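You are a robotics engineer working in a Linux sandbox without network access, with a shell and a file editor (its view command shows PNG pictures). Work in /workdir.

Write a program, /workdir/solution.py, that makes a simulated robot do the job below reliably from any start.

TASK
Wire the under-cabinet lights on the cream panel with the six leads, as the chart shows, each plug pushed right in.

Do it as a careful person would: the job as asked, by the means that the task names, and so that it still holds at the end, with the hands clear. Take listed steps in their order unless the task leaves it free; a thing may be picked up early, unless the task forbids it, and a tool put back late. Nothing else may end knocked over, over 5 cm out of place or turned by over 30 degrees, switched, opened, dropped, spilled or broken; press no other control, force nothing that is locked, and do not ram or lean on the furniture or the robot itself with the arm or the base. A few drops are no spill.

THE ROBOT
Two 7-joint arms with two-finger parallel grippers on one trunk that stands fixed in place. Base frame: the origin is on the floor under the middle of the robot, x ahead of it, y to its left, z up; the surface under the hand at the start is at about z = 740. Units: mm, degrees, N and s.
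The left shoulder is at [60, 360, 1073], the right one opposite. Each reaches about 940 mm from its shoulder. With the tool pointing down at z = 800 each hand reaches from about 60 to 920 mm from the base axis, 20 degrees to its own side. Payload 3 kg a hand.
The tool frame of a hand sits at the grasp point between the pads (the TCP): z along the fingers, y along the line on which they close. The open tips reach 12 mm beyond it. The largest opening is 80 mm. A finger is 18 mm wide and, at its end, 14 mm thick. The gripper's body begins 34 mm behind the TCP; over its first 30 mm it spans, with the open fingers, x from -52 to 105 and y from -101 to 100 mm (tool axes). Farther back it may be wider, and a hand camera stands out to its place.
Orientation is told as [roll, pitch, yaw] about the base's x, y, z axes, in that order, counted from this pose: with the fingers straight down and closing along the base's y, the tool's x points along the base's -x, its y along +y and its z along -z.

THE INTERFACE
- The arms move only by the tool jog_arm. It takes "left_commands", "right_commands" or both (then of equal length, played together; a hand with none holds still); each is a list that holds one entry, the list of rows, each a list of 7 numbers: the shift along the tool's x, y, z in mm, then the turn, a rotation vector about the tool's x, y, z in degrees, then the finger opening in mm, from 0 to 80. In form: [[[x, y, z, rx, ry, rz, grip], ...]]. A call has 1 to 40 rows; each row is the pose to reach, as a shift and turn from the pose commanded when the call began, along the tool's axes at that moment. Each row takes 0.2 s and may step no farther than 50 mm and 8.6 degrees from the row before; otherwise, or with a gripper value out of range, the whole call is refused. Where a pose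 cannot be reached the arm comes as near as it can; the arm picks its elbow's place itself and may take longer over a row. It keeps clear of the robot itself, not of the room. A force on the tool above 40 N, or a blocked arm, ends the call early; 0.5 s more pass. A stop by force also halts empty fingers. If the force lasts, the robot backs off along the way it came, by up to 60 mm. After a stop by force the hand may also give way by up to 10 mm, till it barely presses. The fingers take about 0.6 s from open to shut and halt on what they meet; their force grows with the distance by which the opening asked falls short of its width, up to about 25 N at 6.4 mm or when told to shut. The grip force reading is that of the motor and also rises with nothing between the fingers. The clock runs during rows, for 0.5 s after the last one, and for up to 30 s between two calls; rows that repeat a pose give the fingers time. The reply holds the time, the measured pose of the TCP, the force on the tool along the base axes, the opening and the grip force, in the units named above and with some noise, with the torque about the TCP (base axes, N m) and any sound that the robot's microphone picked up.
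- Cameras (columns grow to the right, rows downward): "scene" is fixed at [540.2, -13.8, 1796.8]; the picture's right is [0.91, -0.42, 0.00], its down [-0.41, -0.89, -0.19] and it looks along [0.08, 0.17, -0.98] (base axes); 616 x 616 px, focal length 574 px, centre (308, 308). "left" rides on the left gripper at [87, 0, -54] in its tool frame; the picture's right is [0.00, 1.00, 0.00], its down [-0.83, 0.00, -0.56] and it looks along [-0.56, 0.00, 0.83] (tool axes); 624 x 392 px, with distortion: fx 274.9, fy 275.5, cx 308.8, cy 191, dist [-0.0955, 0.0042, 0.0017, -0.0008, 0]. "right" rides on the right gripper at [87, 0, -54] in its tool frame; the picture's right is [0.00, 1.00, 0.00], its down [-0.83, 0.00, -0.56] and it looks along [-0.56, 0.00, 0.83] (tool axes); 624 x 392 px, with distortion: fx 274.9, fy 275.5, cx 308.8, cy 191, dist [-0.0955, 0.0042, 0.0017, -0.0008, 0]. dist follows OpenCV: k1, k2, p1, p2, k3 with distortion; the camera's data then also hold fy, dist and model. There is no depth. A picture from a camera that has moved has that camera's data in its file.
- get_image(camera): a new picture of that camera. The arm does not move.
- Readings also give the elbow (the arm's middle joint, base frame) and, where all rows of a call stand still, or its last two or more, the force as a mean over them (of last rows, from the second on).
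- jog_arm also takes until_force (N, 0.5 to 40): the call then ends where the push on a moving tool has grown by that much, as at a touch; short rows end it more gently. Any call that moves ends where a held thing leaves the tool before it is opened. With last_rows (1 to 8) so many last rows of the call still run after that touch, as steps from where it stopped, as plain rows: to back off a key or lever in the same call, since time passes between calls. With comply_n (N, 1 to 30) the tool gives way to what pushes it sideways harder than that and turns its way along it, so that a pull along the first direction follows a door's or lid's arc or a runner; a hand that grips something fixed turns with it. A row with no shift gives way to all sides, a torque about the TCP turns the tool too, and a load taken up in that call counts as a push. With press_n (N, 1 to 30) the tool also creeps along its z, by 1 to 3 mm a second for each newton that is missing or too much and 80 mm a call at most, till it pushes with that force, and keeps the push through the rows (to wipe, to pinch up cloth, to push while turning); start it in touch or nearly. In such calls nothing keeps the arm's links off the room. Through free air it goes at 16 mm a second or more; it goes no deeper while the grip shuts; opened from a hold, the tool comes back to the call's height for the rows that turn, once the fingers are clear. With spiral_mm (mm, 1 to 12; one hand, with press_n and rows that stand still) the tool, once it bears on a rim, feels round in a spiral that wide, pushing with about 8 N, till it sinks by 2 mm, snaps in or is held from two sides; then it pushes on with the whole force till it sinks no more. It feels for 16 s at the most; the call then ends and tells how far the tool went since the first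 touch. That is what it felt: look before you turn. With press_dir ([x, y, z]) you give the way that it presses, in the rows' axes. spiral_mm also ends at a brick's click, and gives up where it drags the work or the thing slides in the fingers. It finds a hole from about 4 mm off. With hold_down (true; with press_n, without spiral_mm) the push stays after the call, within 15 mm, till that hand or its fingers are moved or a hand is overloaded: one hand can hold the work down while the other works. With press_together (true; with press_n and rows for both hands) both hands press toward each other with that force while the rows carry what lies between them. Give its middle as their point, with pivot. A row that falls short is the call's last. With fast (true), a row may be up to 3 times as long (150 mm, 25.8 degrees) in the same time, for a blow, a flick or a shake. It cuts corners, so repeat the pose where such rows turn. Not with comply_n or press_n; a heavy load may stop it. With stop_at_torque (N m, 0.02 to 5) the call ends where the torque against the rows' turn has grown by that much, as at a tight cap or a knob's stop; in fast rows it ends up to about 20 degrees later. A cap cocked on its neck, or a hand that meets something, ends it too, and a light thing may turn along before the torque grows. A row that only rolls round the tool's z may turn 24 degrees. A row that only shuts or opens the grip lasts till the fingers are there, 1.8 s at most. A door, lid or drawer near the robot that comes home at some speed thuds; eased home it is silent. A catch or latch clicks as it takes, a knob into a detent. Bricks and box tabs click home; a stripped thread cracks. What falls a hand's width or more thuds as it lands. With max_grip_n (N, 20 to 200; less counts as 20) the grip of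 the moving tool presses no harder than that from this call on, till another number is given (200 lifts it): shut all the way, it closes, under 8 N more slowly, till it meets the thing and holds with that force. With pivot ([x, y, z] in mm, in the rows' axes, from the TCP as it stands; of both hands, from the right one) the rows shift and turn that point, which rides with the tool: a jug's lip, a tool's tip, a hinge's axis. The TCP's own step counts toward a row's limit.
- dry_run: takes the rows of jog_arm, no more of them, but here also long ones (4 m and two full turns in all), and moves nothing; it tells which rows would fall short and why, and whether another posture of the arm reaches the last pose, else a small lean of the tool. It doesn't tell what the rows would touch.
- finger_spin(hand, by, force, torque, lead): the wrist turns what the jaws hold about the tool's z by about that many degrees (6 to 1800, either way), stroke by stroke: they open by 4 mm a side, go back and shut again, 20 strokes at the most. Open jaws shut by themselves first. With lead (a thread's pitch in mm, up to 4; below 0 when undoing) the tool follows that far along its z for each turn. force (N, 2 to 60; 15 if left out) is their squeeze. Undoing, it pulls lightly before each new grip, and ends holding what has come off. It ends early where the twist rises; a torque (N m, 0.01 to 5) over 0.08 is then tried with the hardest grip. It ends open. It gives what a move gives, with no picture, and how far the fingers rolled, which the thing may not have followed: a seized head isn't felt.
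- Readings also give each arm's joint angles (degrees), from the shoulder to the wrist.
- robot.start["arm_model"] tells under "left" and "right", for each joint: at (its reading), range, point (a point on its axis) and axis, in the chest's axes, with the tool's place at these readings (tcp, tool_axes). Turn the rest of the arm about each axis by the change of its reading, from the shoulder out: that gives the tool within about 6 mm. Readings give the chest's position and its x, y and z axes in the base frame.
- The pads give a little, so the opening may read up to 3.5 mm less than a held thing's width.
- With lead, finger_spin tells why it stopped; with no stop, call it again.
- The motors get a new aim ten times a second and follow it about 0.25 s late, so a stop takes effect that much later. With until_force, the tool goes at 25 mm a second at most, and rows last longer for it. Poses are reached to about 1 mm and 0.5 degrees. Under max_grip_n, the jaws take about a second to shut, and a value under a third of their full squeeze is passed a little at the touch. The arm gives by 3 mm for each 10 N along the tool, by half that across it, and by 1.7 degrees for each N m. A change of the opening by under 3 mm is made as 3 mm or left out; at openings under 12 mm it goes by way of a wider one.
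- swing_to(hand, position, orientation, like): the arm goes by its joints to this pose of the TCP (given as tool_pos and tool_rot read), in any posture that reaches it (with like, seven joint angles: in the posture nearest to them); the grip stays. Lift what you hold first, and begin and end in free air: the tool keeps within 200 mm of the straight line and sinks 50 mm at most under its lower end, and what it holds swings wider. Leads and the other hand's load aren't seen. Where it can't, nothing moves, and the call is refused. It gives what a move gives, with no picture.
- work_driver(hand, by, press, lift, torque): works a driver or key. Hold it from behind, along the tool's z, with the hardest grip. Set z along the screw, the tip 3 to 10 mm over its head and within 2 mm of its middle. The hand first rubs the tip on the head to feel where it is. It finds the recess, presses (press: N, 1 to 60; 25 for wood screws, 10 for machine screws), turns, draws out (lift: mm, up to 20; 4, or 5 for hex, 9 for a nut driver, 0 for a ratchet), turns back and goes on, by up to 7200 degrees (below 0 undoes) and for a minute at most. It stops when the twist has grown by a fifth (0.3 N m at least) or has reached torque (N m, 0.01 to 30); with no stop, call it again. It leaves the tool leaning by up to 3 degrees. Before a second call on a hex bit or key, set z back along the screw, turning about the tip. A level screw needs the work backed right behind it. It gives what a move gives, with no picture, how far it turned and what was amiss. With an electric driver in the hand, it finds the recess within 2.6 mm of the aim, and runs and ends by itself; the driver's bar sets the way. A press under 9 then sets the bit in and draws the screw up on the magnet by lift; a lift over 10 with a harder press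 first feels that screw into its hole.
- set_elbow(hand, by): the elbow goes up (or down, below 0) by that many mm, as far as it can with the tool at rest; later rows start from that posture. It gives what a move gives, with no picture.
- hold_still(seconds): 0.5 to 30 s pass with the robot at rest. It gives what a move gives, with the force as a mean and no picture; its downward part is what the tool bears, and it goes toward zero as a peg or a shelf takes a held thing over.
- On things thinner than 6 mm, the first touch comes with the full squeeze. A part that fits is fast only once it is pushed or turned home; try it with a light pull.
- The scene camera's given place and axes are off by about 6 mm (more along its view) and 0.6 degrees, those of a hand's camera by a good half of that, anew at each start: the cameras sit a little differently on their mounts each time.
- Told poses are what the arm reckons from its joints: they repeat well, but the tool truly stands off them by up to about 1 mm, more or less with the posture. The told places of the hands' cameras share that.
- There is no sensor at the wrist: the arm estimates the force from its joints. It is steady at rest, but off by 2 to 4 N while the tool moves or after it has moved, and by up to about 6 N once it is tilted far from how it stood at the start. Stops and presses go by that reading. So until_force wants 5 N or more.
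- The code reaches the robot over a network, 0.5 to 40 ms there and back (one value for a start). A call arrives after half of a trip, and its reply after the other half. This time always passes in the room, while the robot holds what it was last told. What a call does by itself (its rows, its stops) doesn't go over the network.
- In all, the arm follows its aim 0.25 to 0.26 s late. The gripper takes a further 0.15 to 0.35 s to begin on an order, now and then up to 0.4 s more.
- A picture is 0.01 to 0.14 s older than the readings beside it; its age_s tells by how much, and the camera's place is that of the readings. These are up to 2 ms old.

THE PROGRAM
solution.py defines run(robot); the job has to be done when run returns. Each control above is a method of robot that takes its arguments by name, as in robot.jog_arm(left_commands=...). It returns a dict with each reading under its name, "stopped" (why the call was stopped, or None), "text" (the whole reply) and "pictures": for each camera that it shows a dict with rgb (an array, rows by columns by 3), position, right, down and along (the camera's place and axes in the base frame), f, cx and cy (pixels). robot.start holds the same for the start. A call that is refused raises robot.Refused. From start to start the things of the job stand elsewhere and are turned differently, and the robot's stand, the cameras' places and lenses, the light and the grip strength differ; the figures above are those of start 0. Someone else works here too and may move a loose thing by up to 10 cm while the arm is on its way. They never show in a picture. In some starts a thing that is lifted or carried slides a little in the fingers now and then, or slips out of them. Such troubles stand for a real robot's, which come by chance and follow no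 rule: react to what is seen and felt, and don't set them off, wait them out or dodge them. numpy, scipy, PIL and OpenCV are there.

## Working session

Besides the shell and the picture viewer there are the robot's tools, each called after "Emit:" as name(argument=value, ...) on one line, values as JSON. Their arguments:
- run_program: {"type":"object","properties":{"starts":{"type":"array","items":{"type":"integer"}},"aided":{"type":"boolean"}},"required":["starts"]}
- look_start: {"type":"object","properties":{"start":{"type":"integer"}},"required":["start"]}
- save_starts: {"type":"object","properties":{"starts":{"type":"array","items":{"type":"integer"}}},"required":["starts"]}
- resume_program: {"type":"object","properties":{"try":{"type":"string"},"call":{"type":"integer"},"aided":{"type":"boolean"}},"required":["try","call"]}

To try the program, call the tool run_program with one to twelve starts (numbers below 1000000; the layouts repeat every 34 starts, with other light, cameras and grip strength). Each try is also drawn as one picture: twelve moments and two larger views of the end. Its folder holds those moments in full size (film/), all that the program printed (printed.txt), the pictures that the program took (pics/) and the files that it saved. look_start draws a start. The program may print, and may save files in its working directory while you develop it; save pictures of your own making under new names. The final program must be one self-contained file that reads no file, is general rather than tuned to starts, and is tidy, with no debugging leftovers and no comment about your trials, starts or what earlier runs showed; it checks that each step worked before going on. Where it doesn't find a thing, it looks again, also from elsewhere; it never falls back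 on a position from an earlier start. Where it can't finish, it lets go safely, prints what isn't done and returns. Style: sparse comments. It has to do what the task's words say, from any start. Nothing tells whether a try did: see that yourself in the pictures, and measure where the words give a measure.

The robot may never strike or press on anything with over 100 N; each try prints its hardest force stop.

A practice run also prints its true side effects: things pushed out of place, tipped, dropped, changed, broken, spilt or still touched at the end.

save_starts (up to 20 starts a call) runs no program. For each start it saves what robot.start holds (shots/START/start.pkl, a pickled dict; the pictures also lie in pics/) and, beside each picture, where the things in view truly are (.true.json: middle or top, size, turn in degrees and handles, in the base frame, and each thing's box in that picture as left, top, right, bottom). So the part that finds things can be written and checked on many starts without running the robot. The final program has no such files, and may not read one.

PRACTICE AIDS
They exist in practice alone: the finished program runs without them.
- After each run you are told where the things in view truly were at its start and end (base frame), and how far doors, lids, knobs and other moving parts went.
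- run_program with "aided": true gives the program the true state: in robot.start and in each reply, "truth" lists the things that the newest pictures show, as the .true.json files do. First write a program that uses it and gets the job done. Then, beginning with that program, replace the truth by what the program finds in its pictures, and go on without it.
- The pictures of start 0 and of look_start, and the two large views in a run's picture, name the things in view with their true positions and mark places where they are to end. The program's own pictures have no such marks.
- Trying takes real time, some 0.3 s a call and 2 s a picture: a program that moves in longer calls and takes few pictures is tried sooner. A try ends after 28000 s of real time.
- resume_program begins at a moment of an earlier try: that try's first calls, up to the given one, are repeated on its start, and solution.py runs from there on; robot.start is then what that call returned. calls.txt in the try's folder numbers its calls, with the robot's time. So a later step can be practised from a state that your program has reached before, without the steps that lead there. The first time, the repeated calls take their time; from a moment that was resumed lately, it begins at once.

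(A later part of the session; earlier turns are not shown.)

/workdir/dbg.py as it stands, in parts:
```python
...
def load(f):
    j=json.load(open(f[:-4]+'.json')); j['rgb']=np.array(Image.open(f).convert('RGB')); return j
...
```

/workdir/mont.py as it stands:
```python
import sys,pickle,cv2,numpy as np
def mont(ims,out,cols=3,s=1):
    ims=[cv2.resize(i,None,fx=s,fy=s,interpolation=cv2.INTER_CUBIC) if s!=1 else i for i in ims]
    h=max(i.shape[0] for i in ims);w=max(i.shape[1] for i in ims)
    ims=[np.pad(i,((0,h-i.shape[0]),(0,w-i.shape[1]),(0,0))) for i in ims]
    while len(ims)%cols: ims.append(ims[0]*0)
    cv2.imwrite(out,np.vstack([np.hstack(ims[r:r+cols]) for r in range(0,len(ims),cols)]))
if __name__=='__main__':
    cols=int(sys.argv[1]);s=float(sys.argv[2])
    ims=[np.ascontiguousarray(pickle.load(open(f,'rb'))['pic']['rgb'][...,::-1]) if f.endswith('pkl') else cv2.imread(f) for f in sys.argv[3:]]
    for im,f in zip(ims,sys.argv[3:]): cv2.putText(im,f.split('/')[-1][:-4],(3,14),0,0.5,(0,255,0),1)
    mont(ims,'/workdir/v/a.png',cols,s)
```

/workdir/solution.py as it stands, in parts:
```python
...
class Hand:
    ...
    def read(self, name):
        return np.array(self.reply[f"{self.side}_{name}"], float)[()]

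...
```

View /workdir/v/a.png

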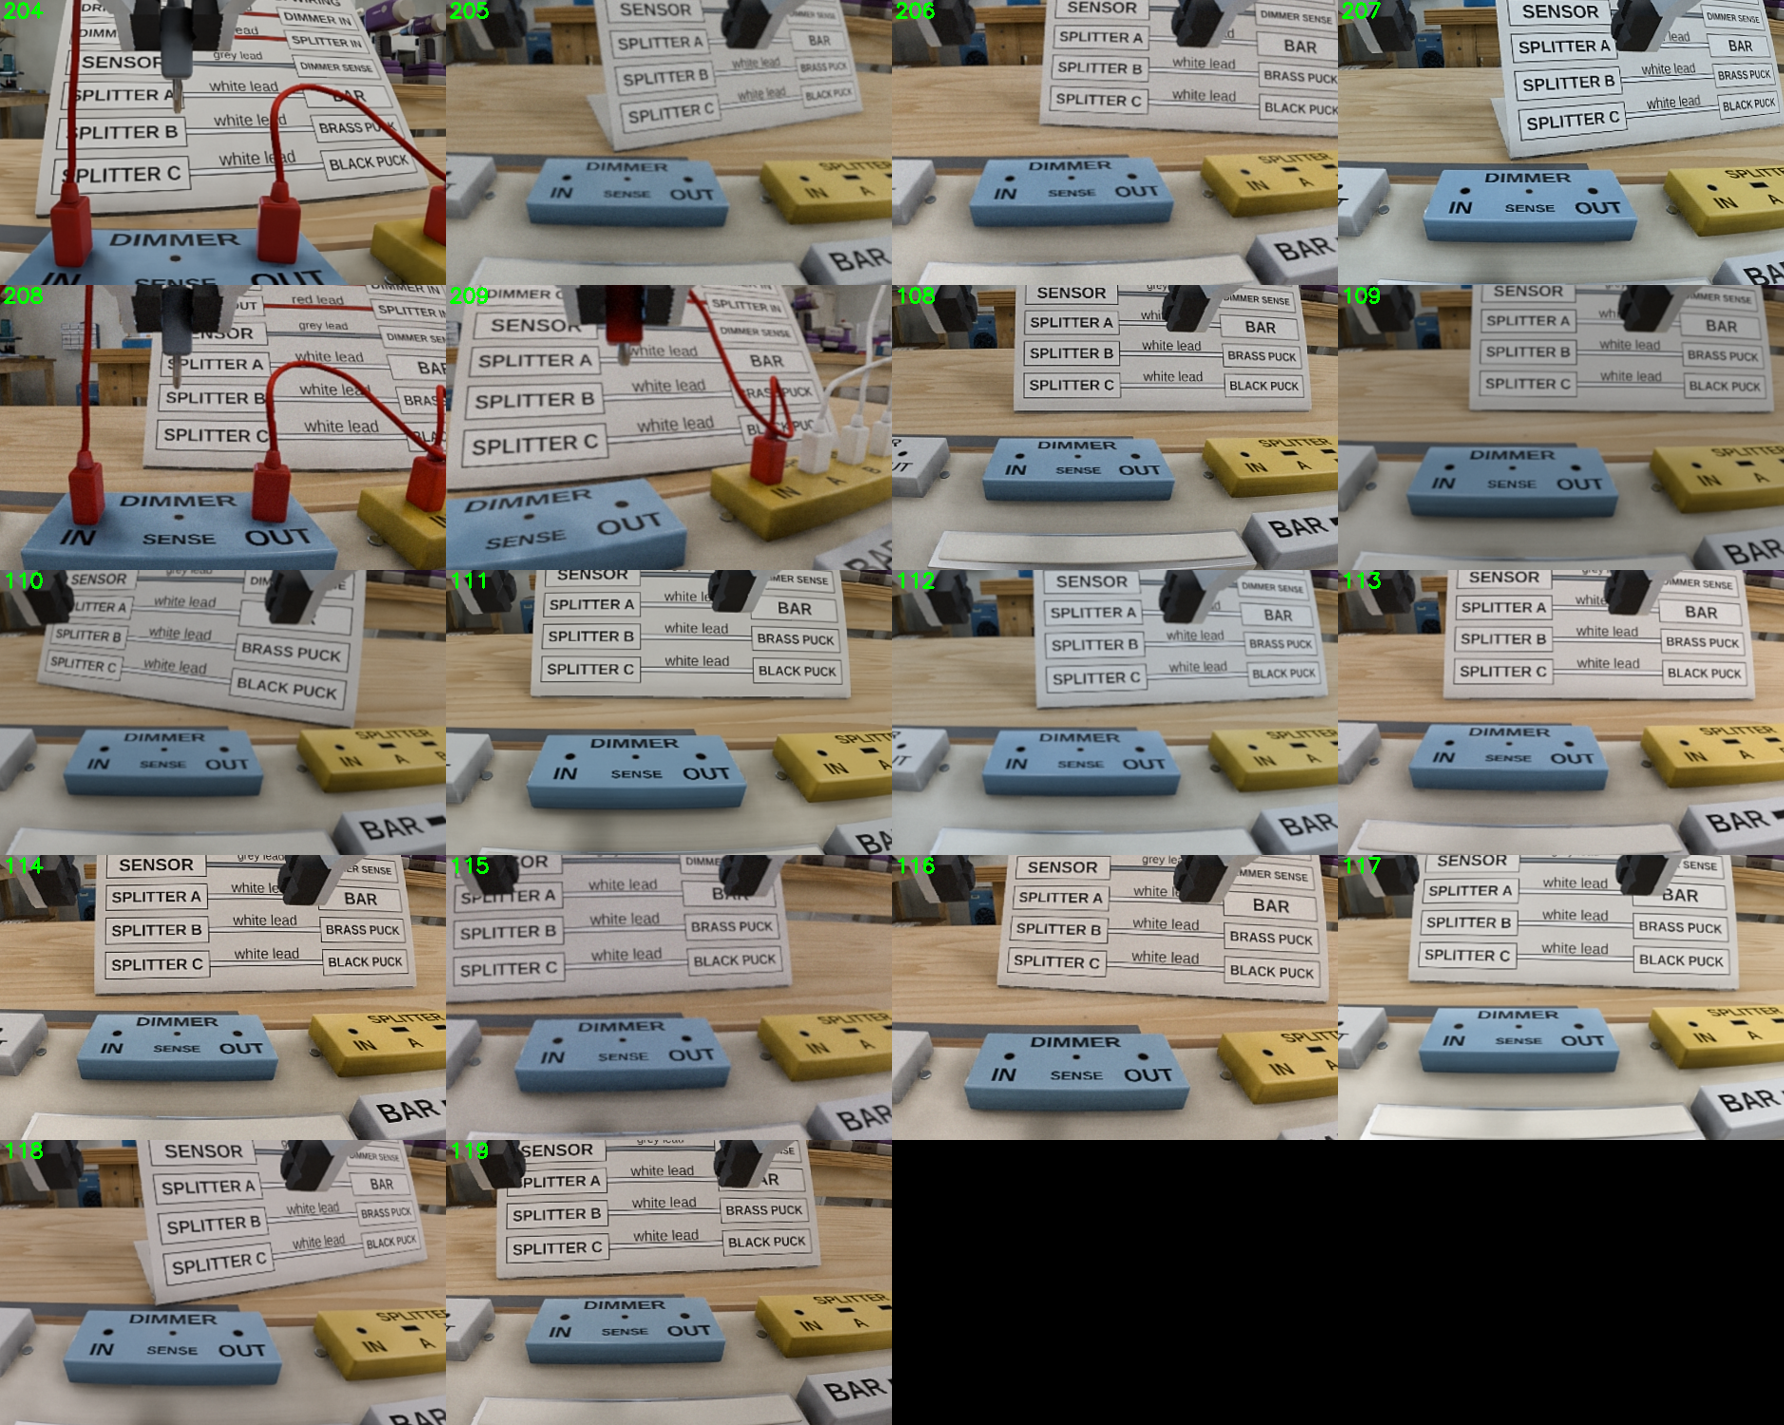

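View /workdir/v/b.png

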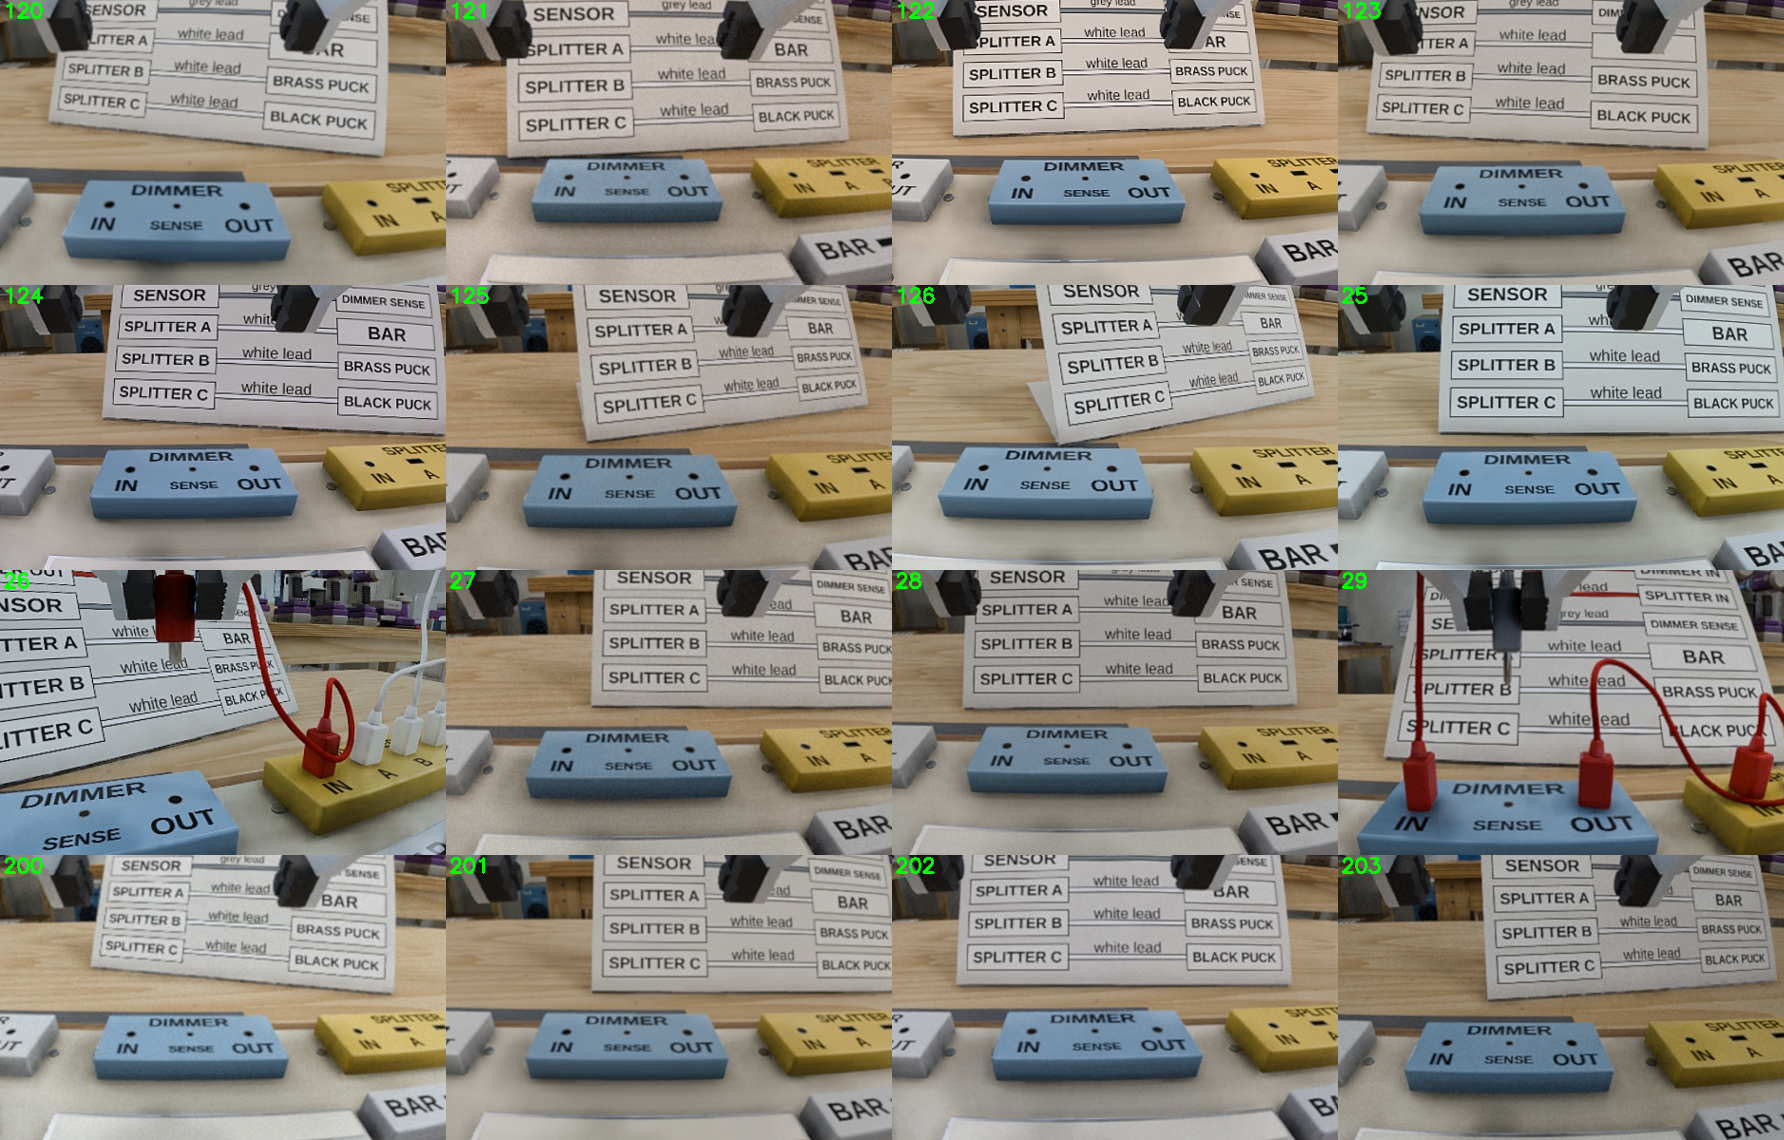

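```bash
cd /workdir && cat > retry.py <<'E'
import glob,json,cv2,numpy as np
from mont import mont
ims=[]
for run,side,pick in (('043_start208','right',lambda c:c[:5]),('043_start201','left',lambda c:c[-4:])):
    fs=sorted(glob.glob(f'runs/{run}/pics/*{side}.json'),key=lambda f:int(f.split('/')[-1].split('_')[0])); c=[]
    for f in fs:
        j=json.load(open(f)); p,a=np.array(j['position']),np.array(j['along'])
        t=p+a*(754-p[2])/a[2]
        if p[2]<925 and a[2]<-0.75 and t[0]<720 and int(f.split('/')[-1].split('_')[0])>40: c.append((f,t))
    print(run,[(f.split('/')[-1][:3],t[:2].round().tolist()) for f,t in c])
    for f,t in pick(c):
        im=cv2.imread(f[:-4]+'png')[60:392,130:490].copy(); cv2.putText(im,run[-3:]+' '+f.split('/')[-1][:3],(3,18),0,0.6,(0,255,0),2); ims.append(im)
mont(ims,'v/a.png',5,0.9)
E
python3 retry.py; grep -h -i "hardest\|force stop" runs/043_*/printed.txt | head -3
```

```text
043_start208 [('154', [655.0, -105.0]), ('171', [535.0, 20.0]), ('186', [537.0, 8.0]), ('201', [534.0, 20.0]), ('206', [534.0, 20.0]), ('250', [677.0, -180.0]), ('267', [537.0, -23.0]), ('272', [536.0, -22.0])]
043_start201 [('054', [673.0, 131.0]), ('060', [673.0, 130.0]), ('103', [611.0, 128.0]), ('109', [611.0, 127.0]), ('274', [570.0, 130.0]), ('279', [569.0, 131.0]), ('312', [629.0, -99.0]), ('330', [531.0, -15.0]), ('335', [532.0, -13.0]), ('369', [623.0, 551.0]), ('374', [621.0, 551.0]), ('407', [602.0, 138.0]), ('412', [604.0, 137.0]), ('447', [569.0, 558.0]), ('452', [570.0, 558.0]), ('484', [598.0, 220.0]), ('489', [603.0, 221.0]), ('526', [673.0, 522.0]), ('543', [564.0, 528.0]), ('548', [565.0, 527.0]), ('584', [669.0, 154.0]), ('601', [574.0, 153.0]), ('615', [598.0, 177.0]), ('632', [547.0, 171.0]), ('637', [546.0, 173.0])]
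```

View /workdir/v/a.png

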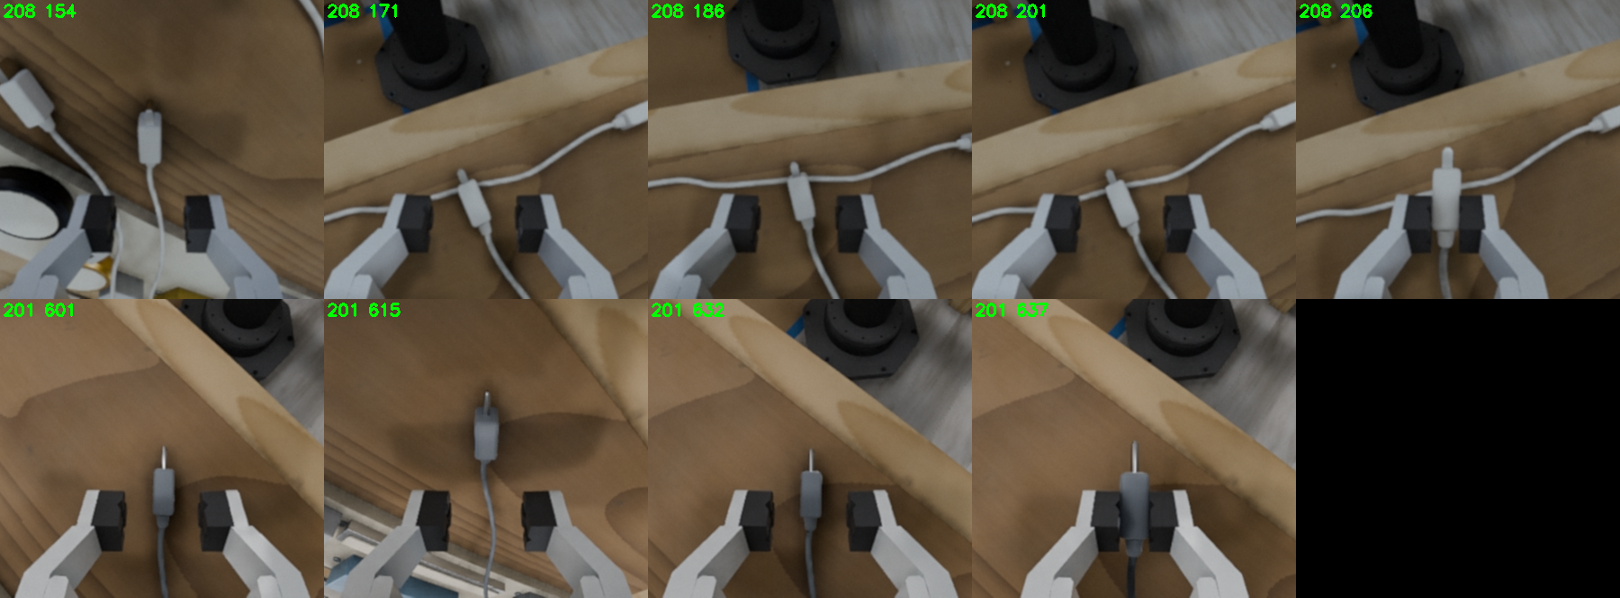

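```bash
cd /workdir && cmp solution.py runs/043_start200/solution.py && echo identical && python3 -c "import ast;ast.parse(open('solution.py').read());print('parses')" && wc -l solution.py && grep -nE "open\(|truth|pickle|imwrite|np\.load|np\.save" solution.py; for d in runs/043_start20*; do echo "== $d"; cat $d/printed.txt | tail -n 6; done
```

```text
identical
parses
1209 solution.py
== runs/043_start200
== runs/043_start201
DIMMER SENSE: the plug is no longer where it was
== runs/043_start202
== runs/043_start203
== runs/043_start204
== runs/043_start205
== runs/043_start206
BLACK PUCK: the board has been moved
BLACK PUCK: the board has been moved
== runs/043_start207
== runs/043_start208
BRASS PUCK: the plug is no longer where it was
BRASS PUCK: the plug is no longer where it was
== runs/043_start209
```

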